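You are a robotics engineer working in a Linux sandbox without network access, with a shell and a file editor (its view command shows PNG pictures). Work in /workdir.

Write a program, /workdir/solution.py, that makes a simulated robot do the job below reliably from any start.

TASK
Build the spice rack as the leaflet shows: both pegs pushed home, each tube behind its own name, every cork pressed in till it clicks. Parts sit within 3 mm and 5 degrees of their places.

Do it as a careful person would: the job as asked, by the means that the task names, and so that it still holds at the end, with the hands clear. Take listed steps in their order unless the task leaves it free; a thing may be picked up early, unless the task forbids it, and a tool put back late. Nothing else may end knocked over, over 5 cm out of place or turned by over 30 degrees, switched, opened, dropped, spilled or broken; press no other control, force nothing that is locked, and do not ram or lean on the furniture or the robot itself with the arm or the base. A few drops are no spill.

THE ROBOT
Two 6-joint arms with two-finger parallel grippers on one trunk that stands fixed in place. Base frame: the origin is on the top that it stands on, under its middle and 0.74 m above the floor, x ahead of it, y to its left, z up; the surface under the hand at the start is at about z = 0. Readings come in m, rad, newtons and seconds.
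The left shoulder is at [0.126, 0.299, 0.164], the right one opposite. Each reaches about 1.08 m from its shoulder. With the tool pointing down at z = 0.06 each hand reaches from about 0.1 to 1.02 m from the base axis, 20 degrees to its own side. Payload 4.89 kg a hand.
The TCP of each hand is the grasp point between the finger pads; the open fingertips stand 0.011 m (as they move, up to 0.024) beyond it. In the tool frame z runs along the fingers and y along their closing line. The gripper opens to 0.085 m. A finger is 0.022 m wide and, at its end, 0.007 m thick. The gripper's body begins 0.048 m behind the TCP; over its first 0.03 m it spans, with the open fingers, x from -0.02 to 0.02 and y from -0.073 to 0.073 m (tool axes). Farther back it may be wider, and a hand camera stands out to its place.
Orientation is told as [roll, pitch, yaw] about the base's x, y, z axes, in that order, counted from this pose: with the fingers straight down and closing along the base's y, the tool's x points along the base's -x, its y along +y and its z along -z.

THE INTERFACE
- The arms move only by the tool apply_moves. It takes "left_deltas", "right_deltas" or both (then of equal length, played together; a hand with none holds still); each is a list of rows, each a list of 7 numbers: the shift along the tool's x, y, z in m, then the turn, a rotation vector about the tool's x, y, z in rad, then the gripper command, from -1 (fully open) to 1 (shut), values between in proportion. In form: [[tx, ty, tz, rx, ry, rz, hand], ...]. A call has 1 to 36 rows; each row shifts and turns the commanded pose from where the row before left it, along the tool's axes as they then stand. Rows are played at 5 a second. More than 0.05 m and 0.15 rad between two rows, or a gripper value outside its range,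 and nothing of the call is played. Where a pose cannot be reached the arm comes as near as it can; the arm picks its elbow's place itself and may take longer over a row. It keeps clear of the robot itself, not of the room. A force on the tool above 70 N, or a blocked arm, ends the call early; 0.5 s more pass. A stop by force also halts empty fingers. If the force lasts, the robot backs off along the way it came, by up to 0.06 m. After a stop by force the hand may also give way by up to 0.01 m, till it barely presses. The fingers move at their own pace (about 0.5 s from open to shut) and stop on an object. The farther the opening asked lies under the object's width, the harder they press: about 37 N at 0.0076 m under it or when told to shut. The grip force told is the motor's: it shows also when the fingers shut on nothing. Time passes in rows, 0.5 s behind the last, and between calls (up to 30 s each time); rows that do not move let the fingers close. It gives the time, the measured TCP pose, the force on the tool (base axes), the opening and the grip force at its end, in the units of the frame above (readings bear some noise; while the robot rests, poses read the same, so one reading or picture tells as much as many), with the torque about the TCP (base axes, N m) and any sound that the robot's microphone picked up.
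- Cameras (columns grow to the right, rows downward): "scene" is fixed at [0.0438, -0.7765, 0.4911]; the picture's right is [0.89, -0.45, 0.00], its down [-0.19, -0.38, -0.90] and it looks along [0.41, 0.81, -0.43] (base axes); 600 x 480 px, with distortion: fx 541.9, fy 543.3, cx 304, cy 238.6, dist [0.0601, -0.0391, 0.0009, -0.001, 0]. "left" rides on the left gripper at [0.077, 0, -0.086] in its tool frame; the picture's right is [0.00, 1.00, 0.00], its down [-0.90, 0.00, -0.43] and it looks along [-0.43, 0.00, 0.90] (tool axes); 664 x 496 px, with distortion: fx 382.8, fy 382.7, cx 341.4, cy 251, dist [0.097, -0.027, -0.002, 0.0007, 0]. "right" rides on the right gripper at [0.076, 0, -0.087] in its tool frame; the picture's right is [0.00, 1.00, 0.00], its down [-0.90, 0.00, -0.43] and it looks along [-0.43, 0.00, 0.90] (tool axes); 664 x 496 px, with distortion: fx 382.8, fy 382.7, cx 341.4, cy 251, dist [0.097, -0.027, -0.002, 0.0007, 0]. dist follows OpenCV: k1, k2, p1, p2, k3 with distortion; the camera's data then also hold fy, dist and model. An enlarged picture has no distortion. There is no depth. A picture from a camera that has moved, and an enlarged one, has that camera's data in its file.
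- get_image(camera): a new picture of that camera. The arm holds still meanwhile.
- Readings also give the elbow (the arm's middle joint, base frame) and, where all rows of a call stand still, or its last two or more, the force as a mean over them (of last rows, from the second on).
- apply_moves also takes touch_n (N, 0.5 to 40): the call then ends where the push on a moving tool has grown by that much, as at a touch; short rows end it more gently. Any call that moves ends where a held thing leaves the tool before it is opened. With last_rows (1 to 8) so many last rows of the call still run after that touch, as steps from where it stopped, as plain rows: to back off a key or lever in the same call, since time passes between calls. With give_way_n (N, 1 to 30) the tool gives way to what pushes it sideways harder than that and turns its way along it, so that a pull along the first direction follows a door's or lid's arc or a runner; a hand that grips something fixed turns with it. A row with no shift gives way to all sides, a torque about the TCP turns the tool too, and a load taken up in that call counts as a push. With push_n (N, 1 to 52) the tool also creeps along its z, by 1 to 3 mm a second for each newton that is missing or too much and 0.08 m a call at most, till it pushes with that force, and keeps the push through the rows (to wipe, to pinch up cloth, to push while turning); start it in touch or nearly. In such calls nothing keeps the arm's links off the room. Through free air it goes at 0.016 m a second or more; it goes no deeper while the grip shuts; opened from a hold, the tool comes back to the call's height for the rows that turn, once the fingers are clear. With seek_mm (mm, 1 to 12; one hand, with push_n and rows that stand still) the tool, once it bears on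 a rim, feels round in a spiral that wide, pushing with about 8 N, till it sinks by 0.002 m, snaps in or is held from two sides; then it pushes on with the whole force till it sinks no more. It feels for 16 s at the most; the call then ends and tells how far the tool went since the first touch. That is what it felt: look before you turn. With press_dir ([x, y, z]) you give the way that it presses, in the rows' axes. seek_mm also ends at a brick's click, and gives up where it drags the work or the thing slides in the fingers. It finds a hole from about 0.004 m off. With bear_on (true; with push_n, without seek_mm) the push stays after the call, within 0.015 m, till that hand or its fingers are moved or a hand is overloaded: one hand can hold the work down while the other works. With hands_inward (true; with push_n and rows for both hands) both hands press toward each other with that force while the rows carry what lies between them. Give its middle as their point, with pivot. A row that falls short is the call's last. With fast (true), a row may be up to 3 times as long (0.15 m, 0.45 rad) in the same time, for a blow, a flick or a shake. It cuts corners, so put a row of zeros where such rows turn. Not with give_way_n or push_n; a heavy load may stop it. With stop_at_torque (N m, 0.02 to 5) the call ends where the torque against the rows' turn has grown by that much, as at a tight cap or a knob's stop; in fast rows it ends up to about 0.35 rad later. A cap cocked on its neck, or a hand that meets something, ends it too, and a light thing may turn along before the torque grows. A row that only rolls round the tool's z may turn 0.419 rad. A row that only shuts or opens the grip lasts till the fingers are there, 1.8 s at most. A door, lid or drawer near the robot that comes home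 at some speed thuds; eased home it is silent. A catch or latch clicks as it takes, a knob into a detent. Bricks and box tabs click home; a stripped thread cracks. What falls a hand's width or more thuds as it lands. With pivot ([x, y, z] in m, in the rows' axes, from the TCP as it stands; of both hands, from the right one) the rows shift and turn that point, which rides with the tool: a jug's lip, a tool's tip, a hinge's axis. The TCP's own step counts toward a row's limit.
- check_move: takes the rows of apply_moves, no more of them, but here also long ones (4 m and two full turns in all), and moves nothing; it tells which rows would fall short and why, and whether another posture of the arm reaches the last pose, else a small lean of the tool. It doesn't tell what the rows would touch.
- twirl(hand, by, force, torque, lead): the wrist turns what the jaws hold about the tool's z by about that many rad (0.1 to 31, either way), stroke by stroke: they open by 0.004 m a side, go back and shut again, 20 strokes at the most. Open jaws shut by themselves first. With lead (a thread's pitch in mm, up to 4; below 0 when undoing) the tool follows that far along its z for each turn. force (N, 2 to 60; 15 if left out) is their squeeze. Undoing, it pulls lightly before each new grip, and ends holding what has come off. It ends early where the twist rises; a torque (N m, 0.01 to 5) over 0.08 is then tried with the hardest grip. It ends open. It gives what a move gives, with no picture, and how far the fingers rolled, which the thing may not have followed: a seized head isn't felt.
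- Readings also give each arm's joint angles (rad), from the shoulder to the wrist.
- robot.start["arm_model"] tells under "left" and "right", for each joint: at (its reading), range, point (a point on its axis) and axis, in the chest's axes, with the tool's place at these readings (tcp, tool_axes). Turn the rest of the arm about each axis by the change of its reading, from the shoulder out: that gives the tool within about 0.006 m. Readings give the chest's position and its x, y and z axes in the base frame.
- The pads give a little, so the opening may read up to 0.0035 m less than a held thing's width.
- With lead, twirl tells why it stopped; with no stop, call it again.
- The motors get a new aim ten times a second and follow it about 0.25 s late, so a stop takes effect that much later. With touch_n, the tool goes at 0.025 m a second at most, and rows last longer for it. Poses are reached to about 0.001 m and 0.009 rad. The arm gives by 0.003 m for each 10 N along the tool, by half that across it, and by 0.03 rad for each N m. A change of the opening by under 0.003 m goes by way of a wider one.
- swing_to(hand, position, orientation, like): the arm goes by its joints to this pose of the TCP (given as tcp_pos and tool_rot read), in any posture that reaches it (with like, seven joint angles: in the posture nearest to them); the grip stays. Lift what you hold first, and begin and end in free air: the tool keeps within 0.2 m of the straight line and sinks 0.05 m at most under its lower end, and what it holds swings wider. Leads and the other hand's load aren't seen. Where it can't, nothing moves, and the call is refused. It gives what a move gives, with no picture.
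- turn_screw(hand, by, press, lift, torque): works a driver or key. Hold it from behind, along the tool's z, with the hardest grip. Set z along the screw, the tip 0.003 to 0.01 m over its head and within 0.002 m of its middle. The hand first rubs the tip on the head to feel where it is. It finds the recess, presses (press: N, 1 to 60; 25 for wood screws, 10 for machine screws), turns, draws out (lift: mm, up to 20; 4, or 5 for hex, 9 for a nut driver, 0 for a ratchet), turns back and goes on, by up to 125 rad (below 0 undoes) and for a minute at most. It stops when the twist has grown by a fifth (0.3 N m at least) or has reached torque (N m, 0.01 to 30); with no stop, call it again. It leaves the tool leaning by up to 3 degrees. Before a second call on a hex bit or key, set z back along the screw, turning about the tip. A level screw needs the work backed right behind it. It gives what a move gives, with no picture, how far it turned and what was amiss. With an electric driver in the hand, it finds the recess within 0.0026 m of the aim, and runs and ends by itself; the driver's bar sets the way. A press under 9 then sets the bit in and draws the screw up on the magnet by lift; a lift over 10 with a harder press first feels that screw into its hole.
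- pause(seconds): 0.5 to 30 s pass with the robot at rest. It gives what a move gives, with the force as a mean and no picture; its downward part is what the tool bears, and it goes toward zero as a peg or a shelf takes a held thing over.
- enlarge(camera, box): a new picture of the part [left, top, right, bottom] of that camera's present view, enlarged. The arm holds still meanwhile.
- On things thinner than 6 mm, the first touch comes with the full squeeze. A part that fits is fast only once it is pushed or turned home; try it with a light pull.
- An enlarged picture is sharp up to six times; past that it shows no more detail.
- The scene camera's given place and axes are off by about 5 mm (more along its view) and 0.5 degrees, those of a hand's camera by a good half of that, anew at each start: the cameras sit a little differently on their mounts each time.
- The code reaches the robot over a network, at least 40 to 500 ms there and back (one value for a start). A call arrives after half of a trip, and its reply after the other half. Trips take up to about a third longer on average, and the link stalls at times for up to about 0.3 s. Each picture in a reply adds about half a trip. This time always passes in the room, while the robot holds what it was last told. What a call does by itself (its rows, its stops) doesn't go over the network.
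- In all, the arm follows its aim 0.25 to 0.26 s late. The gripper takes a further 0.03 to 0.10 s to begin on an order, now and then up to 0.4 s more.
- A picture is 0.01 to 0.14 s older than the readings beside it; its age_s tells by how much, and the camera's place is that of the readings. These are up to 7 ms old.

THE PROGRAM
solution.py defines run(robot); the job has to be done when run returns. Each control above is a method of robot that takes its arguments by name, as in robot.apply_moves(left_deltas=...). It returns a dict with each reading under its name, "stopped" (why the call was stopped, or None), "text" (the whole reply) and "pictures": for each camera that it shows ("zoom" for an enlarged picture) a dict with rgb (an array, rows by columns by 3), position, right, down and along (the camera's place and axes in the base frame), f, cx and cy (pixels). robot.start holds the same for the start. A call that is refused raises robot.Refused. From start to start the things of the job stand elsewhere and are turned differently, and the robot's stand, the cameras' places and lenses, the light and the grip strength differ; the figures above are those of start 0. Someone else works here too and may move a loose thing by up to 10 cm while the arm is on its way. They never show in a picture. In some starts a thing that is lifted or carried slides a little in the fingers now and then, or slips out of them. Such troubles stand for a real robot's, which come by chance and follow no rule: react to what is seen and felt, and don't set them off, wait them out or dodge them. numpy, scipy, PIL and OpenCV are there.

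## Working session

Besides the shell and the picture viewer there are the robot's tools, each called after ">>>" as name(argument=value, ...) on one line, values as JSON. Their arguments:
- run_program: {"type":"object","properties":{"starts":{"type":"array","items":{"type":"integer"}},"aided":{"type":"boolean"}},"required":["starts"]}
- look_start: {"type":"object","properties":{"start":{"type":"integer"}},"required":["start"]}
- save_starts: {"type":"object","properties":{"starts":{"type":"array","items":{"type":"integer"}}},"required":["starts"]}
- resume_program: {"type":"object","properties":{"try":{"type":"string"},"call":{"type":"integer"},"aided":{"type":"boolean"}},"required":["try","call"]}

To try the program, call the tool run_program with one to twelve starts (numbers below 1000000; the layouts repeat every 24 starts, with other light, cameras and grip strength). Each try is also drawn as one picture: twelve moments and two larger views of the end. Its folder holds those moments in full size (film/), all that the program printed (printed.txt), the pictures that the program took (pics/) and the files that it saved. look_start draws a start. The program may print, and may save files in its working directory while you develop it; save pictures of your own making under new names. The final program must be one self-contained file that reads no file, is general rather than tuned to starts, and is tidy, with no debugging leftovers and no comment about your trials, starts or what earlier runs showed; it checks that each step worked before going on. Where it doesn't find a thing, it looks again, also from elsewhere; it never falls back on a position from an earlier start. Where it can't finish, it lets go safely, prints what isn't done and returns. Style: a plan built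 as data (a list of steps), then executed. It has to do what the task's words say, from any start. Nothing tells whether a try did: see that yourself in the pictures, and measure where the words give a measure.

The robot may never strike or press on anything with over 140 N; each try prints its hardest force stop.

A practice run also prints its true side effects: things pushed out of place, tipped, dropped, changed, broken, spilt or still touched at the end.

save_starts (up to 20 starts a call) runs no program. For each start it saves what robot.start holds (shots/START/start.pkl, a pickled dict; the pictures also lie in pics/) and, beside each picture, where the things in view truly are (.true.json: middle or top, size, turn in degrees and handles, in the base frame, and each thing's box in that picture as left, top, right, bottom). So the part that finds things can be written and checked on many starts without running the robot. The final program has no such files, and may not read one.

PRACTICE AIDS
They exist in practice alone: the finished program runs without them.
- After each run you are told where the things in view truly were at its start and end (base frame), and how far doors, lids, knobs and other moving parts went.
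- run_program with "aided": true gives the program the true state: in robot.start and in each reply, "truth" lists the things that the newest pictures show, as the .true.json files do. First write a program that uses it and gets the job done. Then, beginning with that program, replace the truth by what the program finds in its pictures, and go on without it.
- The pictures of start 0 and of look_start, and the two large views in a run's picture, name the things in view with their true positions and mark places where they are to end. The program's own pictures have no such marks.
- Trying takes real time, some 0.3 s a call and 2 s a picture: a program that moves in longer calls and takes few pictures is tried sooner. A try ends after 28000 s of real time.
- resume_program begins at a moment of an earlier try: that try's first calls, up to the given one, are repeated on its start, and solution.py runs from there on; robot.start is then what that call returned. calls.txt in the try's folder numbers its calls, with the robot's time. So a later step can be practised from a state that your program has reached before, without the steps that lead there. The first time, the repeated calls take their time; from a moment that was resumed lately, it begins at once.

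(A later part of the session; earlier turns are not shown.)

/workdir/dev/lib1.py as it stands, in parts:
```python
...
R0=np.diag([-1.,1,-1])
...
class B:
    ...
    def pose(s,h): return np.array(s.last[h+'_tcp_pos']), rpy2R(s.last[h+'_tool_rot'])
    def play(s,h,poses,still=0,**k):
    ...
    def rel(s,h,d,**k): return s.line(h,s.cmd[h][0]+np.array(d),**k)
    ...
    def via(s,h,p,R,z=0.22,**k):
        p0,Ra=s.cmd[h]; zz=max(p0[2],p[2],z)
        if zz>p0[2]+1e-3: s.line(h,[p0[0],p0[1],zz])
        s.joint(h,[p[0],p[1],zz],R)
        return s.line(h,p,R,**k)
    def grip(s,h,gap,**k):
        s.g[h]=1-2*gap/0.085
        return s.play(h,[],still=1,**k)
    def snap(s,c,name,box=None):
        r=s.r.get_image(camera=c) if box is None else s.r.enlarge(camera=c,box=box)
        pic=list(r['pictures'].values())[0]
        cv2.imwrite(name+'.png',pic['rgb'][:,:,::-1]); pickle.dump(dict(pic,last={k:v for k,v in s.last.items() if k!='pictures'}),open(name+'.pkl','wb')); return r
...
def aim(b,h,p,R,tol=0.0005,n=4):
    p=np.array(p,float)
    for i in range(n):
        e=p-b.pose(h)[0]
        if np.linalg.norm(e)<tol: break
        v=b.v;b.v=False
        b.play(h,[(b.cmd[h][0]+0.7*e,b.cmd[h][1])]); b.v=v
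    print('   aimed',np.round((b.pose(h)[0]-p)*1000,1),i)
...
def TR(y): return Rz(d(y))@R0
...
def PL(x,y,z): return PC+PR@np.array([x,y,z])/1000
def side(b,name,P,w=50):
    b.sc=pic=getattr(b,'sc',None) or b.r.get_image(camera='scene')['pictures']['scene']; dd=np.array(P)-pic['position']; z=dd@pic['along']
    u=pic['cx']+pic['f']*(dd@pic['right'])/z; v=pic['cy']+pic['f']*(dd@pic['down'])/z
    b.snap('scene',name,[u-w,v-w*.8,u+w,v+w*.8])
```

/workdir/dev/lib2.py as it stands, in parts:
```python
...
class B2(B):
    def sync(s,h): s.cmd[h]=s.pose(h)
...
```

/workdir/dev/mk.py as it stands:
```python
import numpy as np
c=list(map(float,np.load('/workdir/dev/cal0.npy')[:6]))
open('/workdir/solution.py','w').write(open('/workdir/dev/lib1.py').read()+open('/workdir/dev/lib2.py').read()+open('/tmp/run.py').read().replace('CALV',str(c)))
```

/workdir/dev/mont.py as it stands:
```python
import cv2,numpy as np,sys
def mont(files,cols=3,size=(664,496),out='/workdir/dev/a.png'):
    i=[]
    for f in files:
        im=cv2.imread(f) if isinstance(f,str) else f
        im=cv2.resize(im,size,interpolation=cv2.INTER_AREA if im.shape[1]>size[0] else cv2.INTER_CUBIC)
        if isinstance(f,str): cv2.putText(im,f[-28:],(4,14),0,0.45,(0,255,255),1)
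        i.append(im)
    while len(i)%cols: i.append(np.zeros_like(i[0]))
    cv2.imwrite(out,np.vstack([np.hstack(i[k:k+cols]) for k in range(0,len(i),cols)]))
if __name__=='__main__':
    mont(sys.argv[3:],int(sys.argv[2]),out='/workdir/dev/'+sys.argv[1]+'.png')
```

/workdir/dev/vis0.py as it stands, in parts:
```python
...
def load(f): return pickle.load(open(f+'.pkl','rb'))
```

View /workdir/dev/a.png

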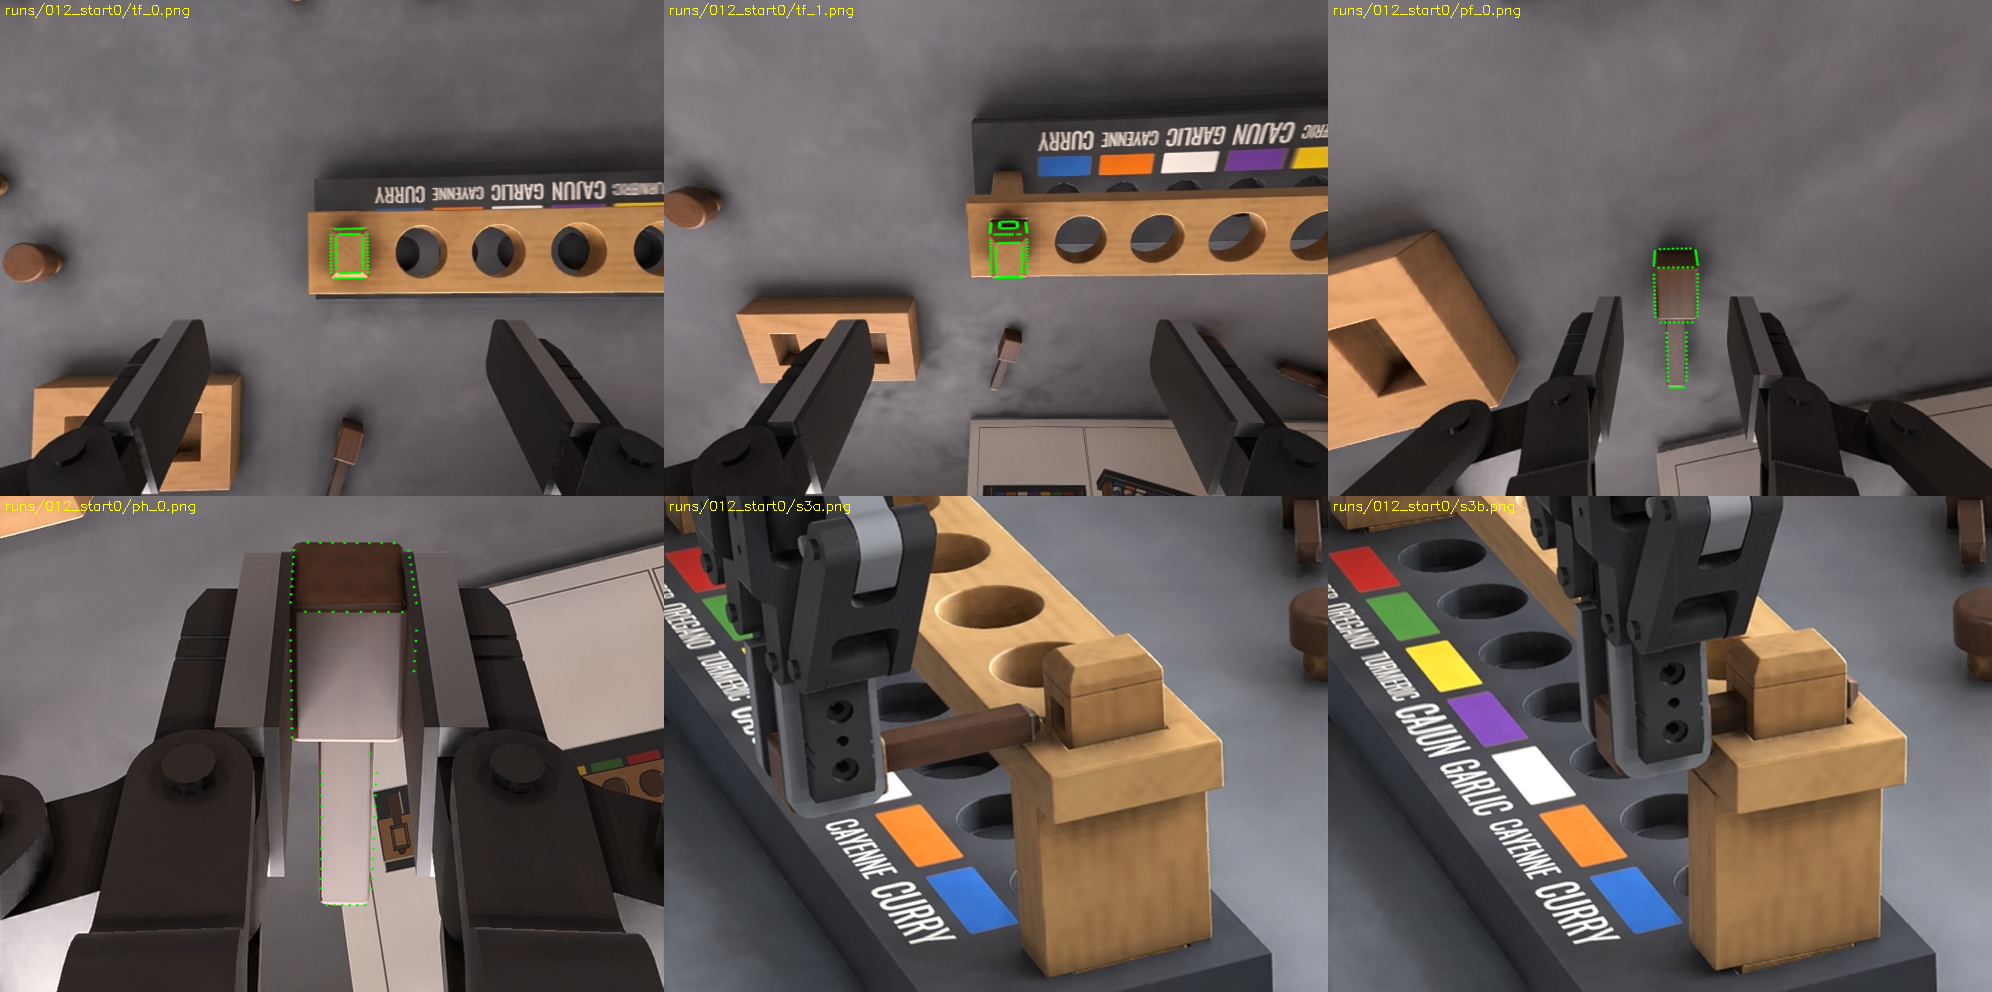

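```bash
cd /workdir; cat > /tmp/run.py <<'EOF'
CAL=np.array(CALV)
def run(robot):
    b=B2(robot); h='right'; ax=PR[:,1]
    for k in range(5): b.rel(h,-ax*.003,step=0.003,still=3)
    for k in range(3): b.rel(h,ax*.003,step=0.003,still=3)
    b.grip(h,.035); b.rel(h,[0,0,.1]); side(b,'s0',PL(158,-10,100))
    b.sync(h); b.via(h,[.45,-.3,.3],R0)
    h='left'
    b.grip(h,.04)
    R=TR(-84); p=np.array([.381,.361,.122])
    b.via(h,p+[0,0,.05],R); aim(b,h,p+[0,0,.05],R); b.snap(h,'t0'); b.rel(h,[0,0,-.05]); aim(b,h,p,R); b.grip(h,0); zg=b.pose(h)[0][2]; b.snap(h,'t1')
    b.rel(h,[0,0,.03],step=.01,still=2); b.rel(h,[0,0,.13],still=2); b.snap(h,'t2'); side(b,'s1',b.pose(h)[0]-[0,0,.05],60)
    R=TR(-89); p=PL(80,10.5,zg*1000-8+90+4)
    b.via(h,p,R); aim(b,h,p,R); b.snap(h,'t3'); side(b,'s2',PL(80,10,100))
    b.rel(h,[0,0,-.095],step=.005,touch_n=6); print('bottom',b.pose(h)[0][2]-zg+.008)
    b.play(h,[],still=3)
    b.grip(h,.04); b.rel(h,[0,0,.1]); side(b,'s3',PL(80,10,100)); b.snap(h,'t4')
    b.sync(h); b.via(h,[.35,.5,.35],R0)
    h='right'; b.grip(h,.045)
    p=np.array([.31,-.273,.030]); R=TR(-89)
    b.via(h,p+[0,0,.04],R); aim(b,h,p+[0,0,.04],R); b.snap(h,'c0'); b.rel(h,[0,0,-.04]); aim(b,h,p,R); b.grip(h,0); zg=b.pose(h)[0][2]
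    b.rel(h,[0,0,.16],still=2); b.snap(h,'c1'); side(b,'s4',b.pose(h)[0],40)
    p=PL(80,10.5,zg*1000+150)
    b.via(h,p,R); aim(b,h,p,R); b.snap(h,'c2'); side(b,'s5',PL(80,10,140))
    for k in range(20):
        b.rel(h,[0,0,-.002],still=3); print('cork bottom',round((b.pose(h)[0][2]-zg)*1000,1))
        if b.last[h+'_ft_force'][2]>30: break
    side(b,'s6',PL(80,10,140)); b.snap(h,'c3')
EOF
python3 dev/mk.py; tail -3 runs/012_start0/calls.txt
```

```text
148 211.1 s apply_moves
149 211.4 s enlarge
150 212.0 s get_image
```

>>> resume_program(try="012_start0", call=148)

```text
start 0: the program ran to its end; ended at 344 s after 95 calls; force stops 0; side effects: rack cork2 is still touched; picture: runs/013_start0/film.png
truly, at the start (base frame, m): slate plinth middle [0.29, 0.102, 0.012], turned -89.0 degrees; oak upright middle [0.318, -0.203, 0.051], turned 105.0 degrees; walnut peg middle [0.472, 0.208, 0.008], turned 157.0 degrees; oak upright middle [0.305, -0.389, 0.051], turned -29.0 degrees; walnut peg middle [0.459, -0.06, 0.008], turned -107.0 degrees; oak rail middle [0.38, 0.086, 0.007], turned -91.0 degrees; red pepper tube middle [0.376, 0.415, 0.073], turned -84.0 degrees; oregano tube middle [0.431, 0.447, 0.073], turned -84.0 degrees; turmeric tube middle [0.371, 0.469, 0.073], turned -84.0 degrees; cajun tube middle [0.426, 0.501, 0.073], turned -84.0 degrees; garlic tube middle [0.365, 0.522, 0.073], turned -84.0 degrees; cayenne tube middle [0.381, 0.361, 0.073], turned -84.0 degrees; curry tube middle [0.436, 0.394, 0.073], turned -84.0 degrees; cork stopper middle [0.438, 0.11, 0.013], turned 73.0 degrees; cork stopper middle [0.531, -0.232, 0.013], turned 41.0 degrees; cork stopper middle [0.31, -0.273, 0.013], turned -142.0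 degrees
truly, at the end (base frame, m): slate plinth middle [0.29, 0.102, 0.012], turned -89.0 degrees; oak upright middle [0.299, 0.26, 0.061], turned 91.0 degrees; walnut peg middle [0.472, 0.208, 0.008], turned 157.0 degrees; oak upright middle [0.304, -0.056, 0.061], turned -89.0 degrees; walnut peg middle [0.289, -0.056, 0.094], turned -90.0 degrees; oak rail middle [0.301, 0.102, 0.083], turned -89.0 degrees; red pepper tube middle [0.376, 0.415, 0.073], turned -84.0 degrees; oregano tube middle [0.431, 0.447, 0.073], turned -84.0 degrees; turmeric tube middle [0.371, 0.469, 0.073], turned -84.0 degrees; garlic tube middle [0.365, 0.522, 0.073], turned -84.0 degrees; cayenne tube middle [0.303, 0.022, 0.079], turned -88.0 degrees; curry tube middle [0.436, 0.394, 0.073], turned -84.0 degrees; cork stopper middle [0.438, 0.11, 0.013], turned 73.0 degrees; cork stopper middle [0.531, -0.232, 0.013], turned 41.0 degrees; cork stopper middle [0.303, 0.023, 0.144], turned -140.0 degrees; cork stopper middle [0.254, -0.31, 0.013], turned 44.0 degrees
cork bottom 142.2
right [0.306  0.0203 0.1688] err [-3.5  1.1  0.8] [2. 2. 5.] F [0.1, 0.4, -0.1] M [0.02, 0.05, -0.02] gap 0.0263 36.9 t 318.0 None []
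cork bottom 139.5
right [0.306  0.0203 0.1668] err [-3.5  1.1  0.9] [2. 2. 5.] F [-0.7, -0.1, -0.4] M [0.02, -0.03, 0.01] gap 0.0263 36.5 t 319.6 None []
cork bottom 137.6
right [0.306  0.0203 0.1648] err [-3.6  1.3  0.7] [2. 2. 5.] F [0.3, -0.9, -1.0] M [-0.03, -0.03, 0.02] gap 0.0263 36.8 t 321.3 None []
cork bottom 135.4
right [0.306  0.0203 0.1628] err [-4.1  1.4  1. ] [2. 2. 5.] F [-0.6, -0.3, 0.8] M [0.05, 0.03, -0.03] gap 0.0263 36.5 t 323.0 None []
cork bottom 133.7
right [0.306  0.0203 0.1608] err [-4.5  1.2  1.4] [4. 2. 5.] F [-0.6, 0.3, 1.0] M [0.07, 0.07, -0.01] gap 0.0263 36.9 t 324.6 None ['heard: snap']
cork bottom 132.1
right [0.306  0.0203 0.1588] err [-4.3  1.4  3.3] [2. 3. 5.] F [-0.7, -0.2, 5.2] M [-0.01, 0.12, -0.03] gap 0.0263 36.6 t 326.2 None []
cork bottom 132.0
right [0.306  0.0203 0.1568] err [-4.4  1.1  5.3] [5. 2. 5.] F [-0.7, 0.5, 10.5] M [0.02, 0.07, 0.0] gap 0.0263 36.6 t 327.8 None []
cork bottom 132.0
right [0.306  0.0203 0.1548] err [-3.6  1.6  7.2] [2. 2. 5.] F [-1.0, -1.1, 14.6] M [-0.06, 0.1, -0.01] gap 0.0263 36.2 t 329.4 None []
cork bottom 131.9
right [0.306  0.0203 0.1528] err [-3.2  1.6  9.1] [3. 0. 5.] F [0.3, -0.7, 18.6] M [-0.02, 0.05, 0.0] gap 0.0263 36.9 t 331.1 None []
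cork bottom 131.8
right [0.306  0.0203 0.1508] err [-2.8  1.7 11. ] [ 5. -2.  5.] F [-0.3, -0.6, 24.3] M [-0.04, 0.1, 0.01] gap 0.0263 36.9 t 332.8 None []
cork bottom 131.7
right [0.306  0.0203 0.1488] err [-2.9  2.5 11.5] [ 7. -3.  5.] F [-0.6, -0.1, 24.8] M [-0.02, 0.07, 0.0] gap 0.0261 36.6 t 334.4 None []
cork bottom 130.2
right [0.306  0.0203 0.1468] err [-3.1  2.6 11.5] [ 7. -3.  5.] F [-0.1, 0.6, 26.0] M [0.01, 0.03, -0.02] gap 0.0261 36.7 t 336.1 None []
cork bottom 128.2
right [0.306  0.0203 0.1448] err [-3.3  2.  12. ] [ 9. -3.  5.] F [-0.1, -0.3, 24.8] M [0.02, 0.06, -0.05] gap 0.0261 37.0 t 337.8 None []
cork bottom 126.7
right [0.306  0.0203 0.1428] err [-2.7  2.3 11.9] [ 9. -3.  5.] F [-1.4, 0.2, 24.6] M [0.02, 0.1, -0.01] gap 0.0261 36.9 t 339.4 None []
cork bottom 124.6
right [0.306  0.0203 0.1408] err [-2.1  2.3 12.4] [ 9. -3.  5.] F [-1.0, -0.7, 24.2] M [0.02, 0.12, 0.02] gap 0.0261 36.9 t 341.1 None []
cork bottom 123.1
right [0.306  0.0203 0.1388] err [-2.9  2.3 12.5] [ 9. -3.  5.] F [-2.0, -0.4, 25.1] M [-0.01, 0.08, 0.04] gap 0.0261 36.6 t 342.7 None []
cork bottom 121.2
```

```bash
cd /workdir; r=runs/013_start0; head -52 $r/printed.txt | cut -c1-210; python3 dev/mont.py a 3 $r/t0.png $r/t2.png $r/t3.png $r/s3.png $r/c0.png $r/c1.png $r/c2.png $r/s5.png $r/s6.png
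```

```text
right [ 0.2691 -0.056   0.1144] err [ 1.4  0.1 -0.7] [ -2. -10.  -2.] F [-3.0, -0.2, 1.9] M [-0.02, 0.1, -0.02] gap 0.016 36.8 t 212.9 None []
right [ 0.2661 -0.056   0.1144] err [ 2.7 -0.1 -1.5] [ -2. -13.  -2.] F [-1.3, 0.0, 0.3] M [0.02, 0.02, 0.03] gap 0.016 37.3 t 214.8 None []
right [ 0.2631 -0.0561  0.1144] err [ 2.4  0.5 -1.7] [ -2. -13.  -2.] F [0.1, -0.7, 0.0] M [0.0, 0.04, 0.04] gap 0.016 36.5 t 216.6 None []
right [ 0.2601 -0.0561  0.1144] err [ 3.3  0.4 -1.5] [ -2. -13.  -2.] F [0.5, -0.3, 0.0] M [0.01, 0.02, -0.02] gap 0.016 36.4 t 218.4 None []
right [ 0.2571 -0.0562  0.1144] err [ 2.7 -0.  -1.6] [ -2. -13.  -2.] F [-0.1, 0.3, -0.5] M [0.0, -0.02, 0.0] gap 0.016 37.2 t 220.2 None []
right [ 0.2601 -0.0561  0.1144] err [ 2.5  0.1 -1.8] [ -2. -13.  -2.] F [0.0, -0.8, -0.2] M [0.03, 0.0, 0.0] gap 0.016 36.2 t 222.1 None []
right [ 0.2631 -0.0561  0.1144] err [ 2.2  0.9 -2. ] [ -2. -13.  -2.] F [-0.7, -0.3, 0.2] M [-0.02, -0.02, -0.01] gap 0.016 36.7 t 223.9 None []
right [ 0.2661 -0.056   0.1144] err [ 3.2  0.5 -0.9] [ -2. -13.  -2.] F [-2.2, -0.1, 0.0] M [-0.01, 0.05, 0.04] gap 0.016 36.7 t 225.8 None []
right [ 0.2661 -0.056   0.1144] err [ 3.2  0.5 -0.9] [ -2. -13.  -2.] F [-0.5, 0.4, 0.1] M [-0.05, -0.05, 0.01] gap 0.035 0.0 t 227.0 None []
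right [ 0.2661 -0.056   0.2144] err [ 2.3  1.2 -1.4] [ -2. -15.  -2.] F [-0.3, -0.2, 0.4] M [-0.01, 0.0, 0.02] gap 0.035 0.1 t 228.5 None []
right [ 0.2684 -0.0548  0.3   ] err [-2.8  0.4  0.1] [0. 0. 0.] F [0.2, 0.8, -0.3] M [0.0, 0.01, 0.0] gap 0.035 0.1 t 231.0 None []
right [ 0.45 -0.3   0.3 ] err [-1.7  1.4  0.2] [3. 2. 7.] F [-0.1, 0.3, 0.1] M [-0.01, 0.02, 0.01] gap 0.035 0.1 t 233.6 None []
right [ 0.45 -0.3   0.3 ] err [-1.8  1.7  0.2] [1. 2. 7.] F [0.1, -1.2, 0.3] M [0.0, 0.02, 0.04] gap 0.035 0.0 t 234.6 None []
left [0.3495 0.4975 0.3492] err [0.1 0.  0. ] [0. 0. 0.] F [0.0, -0.3, 0.1] M [-0.01, -0.02, 0.03] gap 0.0395 0.0 t 236.0 None []
left [0.381  0.361  0.3492] err [ 0.5 -0.9  0.5] [ 2. -4. -3.] F [0.0, 0.5, -0.3] M [0.02, 0.03, 0.0] gap 0.0395 0.1 t 239.0 None []
left [0.381 0.361 0.172] err [-0.7 -1.3  0.6] [-0.  2. -2.] F [0.8, -0.2, -0.7] M [0.0, -0.01, 0.01] gap 0.0395 0.0 t 240.8 None []
   aimed [ 0.   0.3 -0.2] 1
left [0.3815 0.3619 0.1216] err [-0.6 -1.3  0.8] [-0.  2. -2.] F [-0.2, 0.3, 0.3] M [-0.01, 0.0, 0.01] gap 0.0395 0.0 t 243.6 None []
   aimed [-0.1 -0.4 -0.6] 3
left [0.381  0.3613 0.1216] err [-0.1 -0.7 -0.1] [ 0.  0. -2.] F [0.4, 0.1, 0.6] M [0.0, 0.01, -0.02] gap 0.0244 37.0 t 249.2 None []
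left [0.381  0.3613 0.1516] err [ 0.6 -1.1 -0.2] [ 0.  0. -2.] F [0.0, 0.0, -0.4] M [0.03, 0.01, 0.02] gap 0.0244 36.3 t 251.7 None []
left [0.381  0.3613 0.2816] err [-1.2 -0.3  0.7] [ 0.  0. -2.] F [0.7, -0.4, 0.1] M [-0.01, 0.02, 0.02] gap 0.0244 36.7 t 253.8 None []
left [0.3022 0.0217 0.2816] err [-2.1  1.5  0.5] [-2.  2. -1.] F [-0.5, -0.8, -0.4] M [-0.01, 0.0, -0.01] gap 0.0244 36.7 t 257.8 None []
left [0.3022 0.0217 0.2075] err [0.3 0.5 2.1] [-2.  2. -1.] F [0.4, -0.4, -0.8] M [-0.01, 0.03, 0.04] gap 0.0244 37.1 t 259.0 None []
   aimed [ 0.  -0.2 -0.6] 3
left [0.3018 0.0217 0.1114] err [ 0.1  0.2 16.1] [-0.  2. -1.] F [-0.3, 0.0, 0.2] M [0.0, 0.0, 0.01] gap 0.0244 37.5 t 268.6 stopped in row 18 (left hand): the force on the tool changed by as much as was asked;
bottom 0.014000000000000005
left [0.3019 0.0219 0.1275] err [-0.5  0.2  0.3] [-3. -4.  1.] F [2.0, -1.1, -0.5] M [-0.09, -0.19, 0.03] gap 0.0244 36.9 t 270.0 None []
left [0.3019 0.0219 0.1275] err [-0.5  0.7  0.2] [-3. -4.  1.] F [0.0, 0.8, 0.0] M [0.0, -0.02, -0.01] gap 0.0404 0.1 t 271.2 None []
left [0.3019 0.0219 0.2275] err [-0.5  0.9 -0.6] [-5. -5.  1.] F [0.0, 0.6, 0.7] M [-0.01, -0.01, 0.01] gap 0.0404 0.0 t 272.7 None []
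left [0.3014 0.0228 0.35  ] err [-0.7 -0.4  0.4] [0. 0. 0.] F [-0.1, 0.4, 0.1] M [0.04, 0.0, -0.01] gap 0.0404 0.1 t 275.3 None []
left [0.35 0.5  0.35] err [-0.6 -2.1  2.6] [-4. -0.  2.] F [-0.4, -0.9, 0.1] M [0.01, 0.02, 0.0] gap 0.0404 0.0 t 279.2 None []
left [0.35 0.5  0.35] err [-0.2 -2.4  2.7] [0. 2. 0.] F [-0.3, 0.5, 0.1] M [0.0, 0.04, 0.02] gap 0.0404 0.0 t 280.2 None []
right [ 0.45 -0.3   0.3 ] err [-1.8  1.7  0.1] [1. 2. 7.] F [0.2, 0.6, -0.4] M [-0.01, 0.01, -0.01] gap 0.0448 0.1 t 281.4 None []
right [ 0.31  -0.273  0.3  ] err [-1.9  2.   0.3] [ 4. -2.  1.] F [-0.4, 0.2, 1.0] M [0.0, -0.01, -0.03] gap 0.0448 0.0 t 284.6 None []
right [ 0.31  -0.273  0.07 ] err [-2.5  0.7  2.7] [4. 0. 5.] F [-0.9, -0.4, -0.5] M [0.04, -0.02, 0.01] gap 0.0448 0.0 t 286.7 None []
   aimed [ 0.1 -0.1 -0.2] 3
right [ 0.3124 -0.2738  0.0287] err [-1.8  0.8  2.2] [4. 0. 5.] F [0.0, 0.0, 0.1] M [-0.01, 0.01, 0.0] gap 0.0448 0.0 t 291.4 None []
   aimed [0.3 0.  0.2] 3
right [ 0.3125 -0.2743  0.0293] err [-2.3  1.3  0.8] [ 4. -2.  5.] F [-0.6, -1.1, 0.0] M [0.03, 0.0, 0.02] gap 0.0263 37.0 t 296.8 None []
right [ 0.3125 -0.2743  0.1893] err [-0.7  3.  -0.2] [2. 2. 5.] F [-0.4, -1.0, 0.4] M [0.02, 0.0, 0.03] gap 0.0263 36.7 t 298.8 None []
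right [ 0.3125 -0.2743  0.22  ] err [-0.7  2.1 -0.2] [2. 2. 5.] F [0.7, 0.1, 0.5] M [0.01, 0.03, -0.01] gap 0.0263 36.7 t 300.9 None []
right [0.3022 0.0217 0.22  ] err [-6.1  2.5  2.2] [2. 2. 5.] F [0.0, 0.5, 0.0] M [0.03, -0.04, -0.02] gap 0.0263 37.1 t 303.7 None []
right [0.3022 0.0217 0.1801] err [-3.1  1.7  3.4] [2. 2. 5.] F [0.0, -1.2, 0.6] M [-0.03, 0.02, 0.0] gap 0.0263 36.9 t 304.7 None []
   aimed [-0.3 -0.1 -0.5] 3
right [0.306  0.0203 0.1768] err [-4.   1.4  1.1] [2. 2. 5.] F [0.2, 0.0, -0.5] M [0.03, 0.01, -0.01] gap 0.0263 36.6 t 311.5 None []
cork bottom 147.8
right [0.306  0.0203 0.1748] err [-3.4  1.   1.5] [2. 2. 5.] F [0.3, -0.4, 1.2] M [0.0, 0.02, -0.02] gap 0.0263 37.5 t 313.1 None []
cork bottom 146.2
right [0.306  0.0203 0.1728] err [-3.5  1.2  1.3] [2. 2. 5.] F [0.2, 0.1, -1.4] M [-0.01, 0.03, -0.01] gap 0.0263 37.4 t 314.7 None []
cork bottom 144.0
right [0.306  0.0203 0.1708] err [-3.4  1.1  1.5] [2. 2. 5.] F [0.3, -0.2, 0.7] M [0.02, 0.03, 0.01] gap 0.0263 37.1 t 316.4 None []
```

View /workdir/dev/a.png

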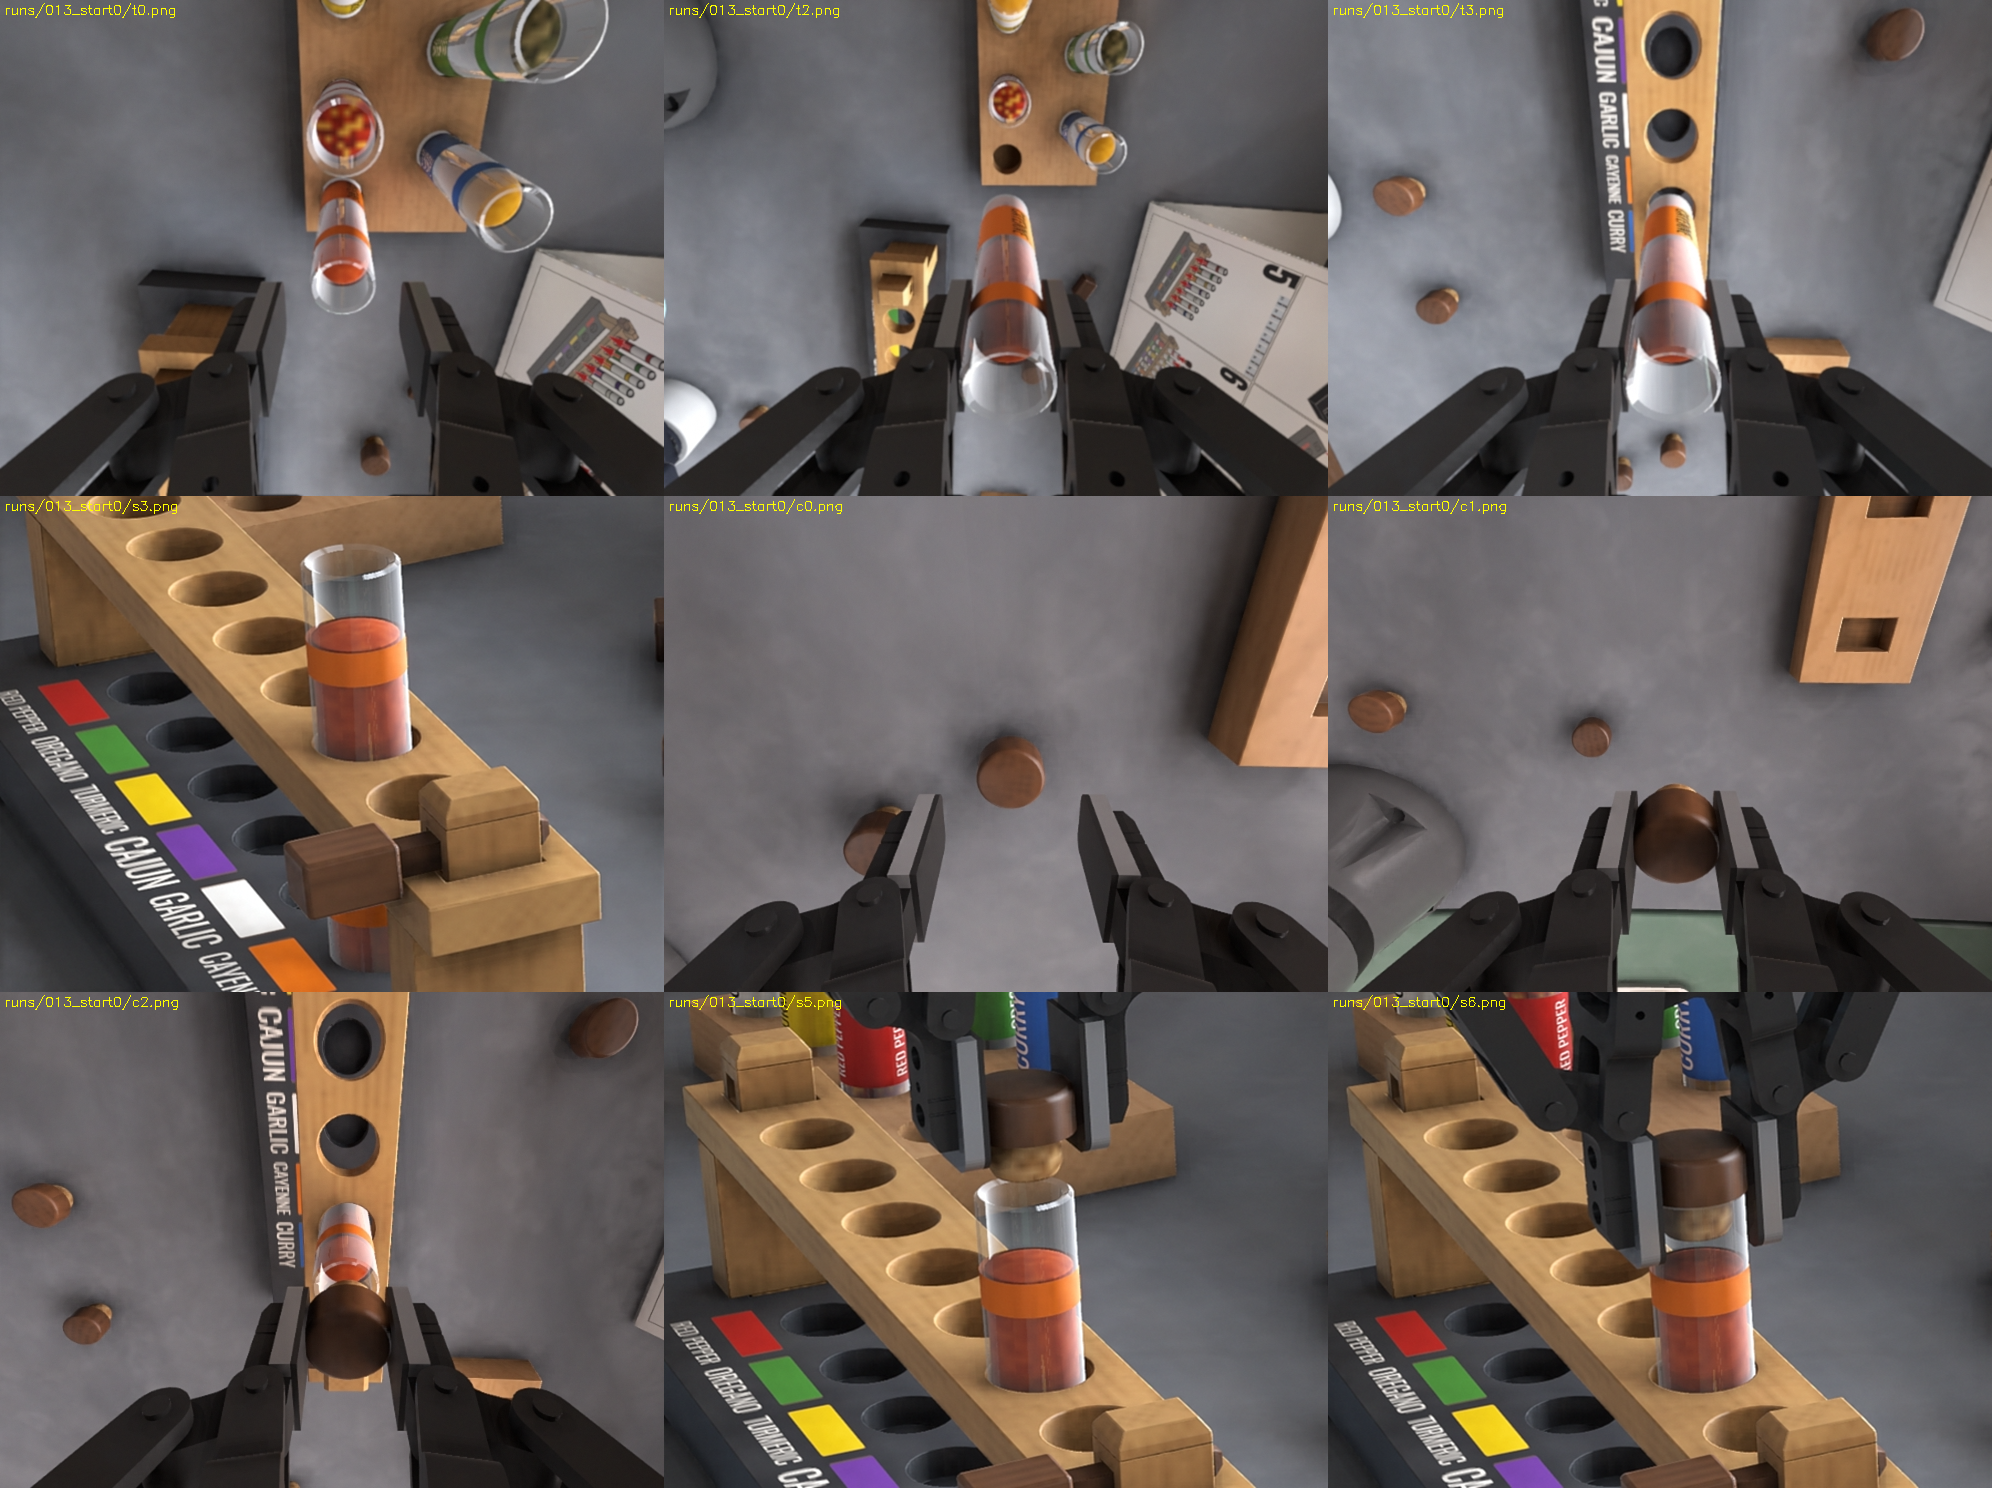

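```bash
cd /workdir; python3 - <<'EOF'
import pickle,json,numpy as np,glob
for s in range(24):
    st=pickle.load(open(f'shots/{s}/start.pkl','rb'))
    th={}
    for f in glob.glob(f'shots/{s}/pics/*.true.json'):
        for t in json.load(open(f))['things']: th[(t['name'],tuple(t['centre']))]=t
    tb=[t for t in th.values() if 'tube' in t['name']]
    pl=[t for t in th.values() if 'plinth' in t['name']]
    print(s,np.round(st['left_tcp_pos'],2),np.round(np.delete(st['left_joint angles'],2),2),np.round(st['right_tcp_pos'],2),np.round(np.delete(st['right_joint angles'],2),2),st['chest position'],set(t['yaw'] for t in tb),[(t['centre'],t['yaw']) for t in pl], set(t['name'] for t in th.values())-{'slate plinth','oak upright','walnut peg','oak rail','cork stopper'}-set(t['name'] for t in tb))
print(st.keys())
EOF
python3 dev/mont.py a 4 $(for s in 1 2 3 9 11 12 13 17 18 20 21 22; do echo shots/$s/pics/000_right.png; done)
```

```text
0 [0.4  0.45 0.27] [-0.5  -0.43  2.09  1.66  1.57 -0.5 ] [ 0.56 -0.03  0.32] [0.44 0.3  1.3  1.6  1.57 0.44] [0.0, 0.0, 0.1639] {-84.0} [([0.29, 0.102, 0.012], -89.0)] set()
1 [0.42 0.48 0.28] [-0.55 -0.37  2.04  1.66  1.57 -0.55] [0.47 0.04 0.26] [0.62 0.28 1.46 1.74 1.57 0.62] [0.0, -0.0, 0.164] {-55.0} [([0.235, 0.108, 0.012], -94.0)] set()
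2 [0.57 0.28 0.29] [0.   0.06 1.67 1.72 1.57 0.  ] [ 0.53 -0.18  0.29] [0.21 0.05 1.67 1.72 1.57 0.21] [0.0003, -0.0001, 0.1641] {-94.0} [([0.288, 0.014, 0.012], -87.0)] set()
3 [0.33 0.46 0.28] [-0.66 -0.65  2.16  1.51  1.57 -0.66] [ 0.47 -0.01  0.27] [0.54 0.18 1.56 1.74 1.57 0.54] [0.0002, 0.0, 0.164] {-106.0} [([0.297, 0.102, 0.012], -90.0)] set()
4 [0.6  0.37 0.27] [-0.15  0.1   1.66  1.76  1.57 -0.15] [ 0.65 -0.28  0.27] [0.01 0.26 1.48 1.73 1.57 0.01] [-0.0, -0.0, 0.1641] {-60.0} [([0.277, -0.021, 0.012], -86.0)] set()
5 [0.34 0.45 0.27] [-0.59 -0.61  2.18  1.57  1.57 -0.59] [0.38 0.06 0.28] [0.74 0.18 1.55 1.72 1.57 0.74] [0.0, 0.0, 0.164] {-67.0} [([0.296, 0.1, 0.012], -90.0)] set()
6 [0.5  0.26 0.34] [ 0.05 -0.11  1.7   1.59  1.57  0.05] [ 0.65 -0.28  0.27] [0.01 0.26 1.47 1.73 1.57 0.01] [-0.0001, 0.0, 0.1639] {-75.0} [([0.307, 0.001, 0.012], -93.0)] set()
7 [0.41 0.47 0.28] [-0.52 -0.39  2.04  1.65  1.57 -0.52] [ 0.47 -0.03  0.3 ] [0.51 0.14 1.54 1.68 1.57 0.51] [-0.0001, 0.0001, 0.1639] {-101.0} [([0.265, 0.114, 0.012], -91.0)] set()
8 [0.57 0.47 0.32] [-0.35  0.01  1.62  1.63  1.57 -0.35] [0.47 0.03 0.27] [0.6  0.25 1.48 1.73 1.57 0.6 ] [-0.0001, -0.0, 0.1641] {-72.0} [([0.291, 0.1, 0.012], -88.0)] set()
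9 [0.56 0.5  0.34] [-0.42 -0.01  1.59  1.58  1.57 -0.42] [ 0.47 -0.04  0.29] [0.5  0.13 1.59 1.72 1.57 0.5 ] [-0.0001, 0.0, 0.164] {-96.0} [([0.213, 0.059, 0.012], -94.0)] set()
10 [0.5  0.26 0.27] [ 0.05 -0.1   1.87  1.78  1.57  0.05] [ 0.62 -0.15  0.27] [0.23 0.28 1.44 1.72 1.57 0.23] [-0.0001, 0.0, 0.164] {-101.0} [([0.29, 0.015, 0.012], -89.0)] set()
11 [0.63 0.31 0.32] [-0.05  0.17  1.46  1.62  1.57 -0.05] [ 0.59 -0.14  0.31] [0.26 0.22 1.42 1.64 1.57 0.26] [-0.0, 0.0001, 0.164] {-76.0} [([0.284, -0.003, 0.012], -95.0)] set()
12 [0.52 0.21 0.24] [0.16 0.02 1.81 1.84 1.57 0.16] [ 0.59 -0.18  0.33] [0.2  0.18 1.43 1.61 1.57 0.2 ] [-0.0, -0.0001, 0.1639] {-74.0} [([0.291, 0.0, 0.012], -92.0)] set()
13 [0.44 0.48 0.29] [-0.52 -0.31  1.99  1.67  1.57 -0.52] [ 0.65 -0.28  0.27] [0.01 0.26 1.47 1.73 1.57 0.01] [0.0001, -0.0, 0.164] {-111.0} [([0.159, 0.132, 0.012], -176.0)] set()
14 [0.46 0.59 0.31] [-0.72 -0.17  1.83  1.66  1.57 -0.72] [0.47 0.01 0.32] [0.58 0.22 1.39 1.61 1.57 0.58] [-0.0001, -0.0002, 0.164] {-75.0} [([0.298, 0.119, 0.012], -88.0)] set()
15 [0.51 0.48 0.3 ] [-0.43 -0.14  1.82  1.67  1.57 -0.43] [ 0.55 -0.11  0.26] [0.33 0.19 1.58 1.77 1.57 0.33] [-0.0, 0.0, 0.164] {-91.0} [([0.333, 0.068, 0.012], -98.0)] set()
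16 [0.54 0.46 0.28] [-0.37 -0.06  1.81  1.74  1.57 -0.37] [0.39 0.   0.22] [0.66 0.11 1.78 1.89 1.57 0.66] [0.0003, -0.0002, 0.164] {-98.0} [([0.249, 0.11, 0.012], -91.0)] set()
17 [0.57 0.35 0.29] [-0.13  0.01  1.72  1.73  1.57 -0.13] [ 0.54 -0.15  0.33] [0.26 0.09 1.51 1.6  1.57 0.26] [-0.0, -0.0, 0.1638] {-68.0} [([0.214, 0.086, 0.012], -86.0)] set()
18 [0.58 0.44 0.34] [-0.29  0.03  1.55  1.59  1.57 -0.29] [ 0.65 -0.28  0.27] [0.01 0.26 1.47 1.73 1.57 0.01] [0.0001, -0.0, 0.1639] {-89.0} [([0.187, 0.078, 0.012], 79.0)] set()
19 [0.6  0.46 0.24] [-0.32  0.1   1.74  1.84  1.57 -0.32] [ 0.65 -0.28  0.27] [0.01 0.26 1.47 1.73 1.57 0.01] [-0.0001, -0.0001, 0.1641] {-85.0} [([0.305, 0.053, 0.012], -91.0)] set()
20 [0.55 0.41 0.33] [-0.24 -0.04  1.65  1.61  1.57 -0.24] [ 0.55 -0.1   0.34] [0.35 0.19 1.39 1.57 1.57 0.35] [-0.0002, 0.0001, 0.1641] {-80.0} [([0.191, 0.095, 0.012], 87.0)] set()
21 [0.49 0.5  0.33] [-0.5  -0.17  1.77  1.6   1.57 -0.5 ] [ 0.55 -0.09  0.28] [0.36 0.22 1.49 1.71 1.57 0.36] [-0.0, -0.0, 0.1639] {-90.0} [([0.306, 0.108, 0.012], -87.0)] set()
22 [0.39 0.51 0.34] [-0.67 -0.41  1.92  1.5   1.57 -0.67] [ 0.56 -0.    0.31] [0.49 0.35 1.25 1.6  1.57 0.48] [0.0001, -0.0001, 0.1639] {-82.0} [([0.254, 0.118, 0.012], -87.0)] set()
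23 [0.28 0.61 0.32] [-1.18 -0.57  2.04  1.47  1.57 -1.18] [ 0.39 -0.    0.35] [0.65 0.05 1.52 1.57 1.57 0.65] [0.0001, -0.0001, 0.164] {-112.0} [([0.301, 0.108, 0.012], -91.0)] set()
dict_keys(['stopped', 'text', 'time_s', 'left_tcp_pos', 'left_tool_rot', 'left_ft_force', 'left_moment', 'left_finger_gap', 'left_finger_force', 'left_joint angles', 'left_elbow', 'right_tcp_pos', 'right_tool_rot', 'right_ft_force', 'right_moment', 'right_finger_gap', 'right_finger_force', 'right_joint angles', 'right_elbow', 'chest position', 'chest axes', 'head pan, tilt', 'pictures', 'arm_model'])
```

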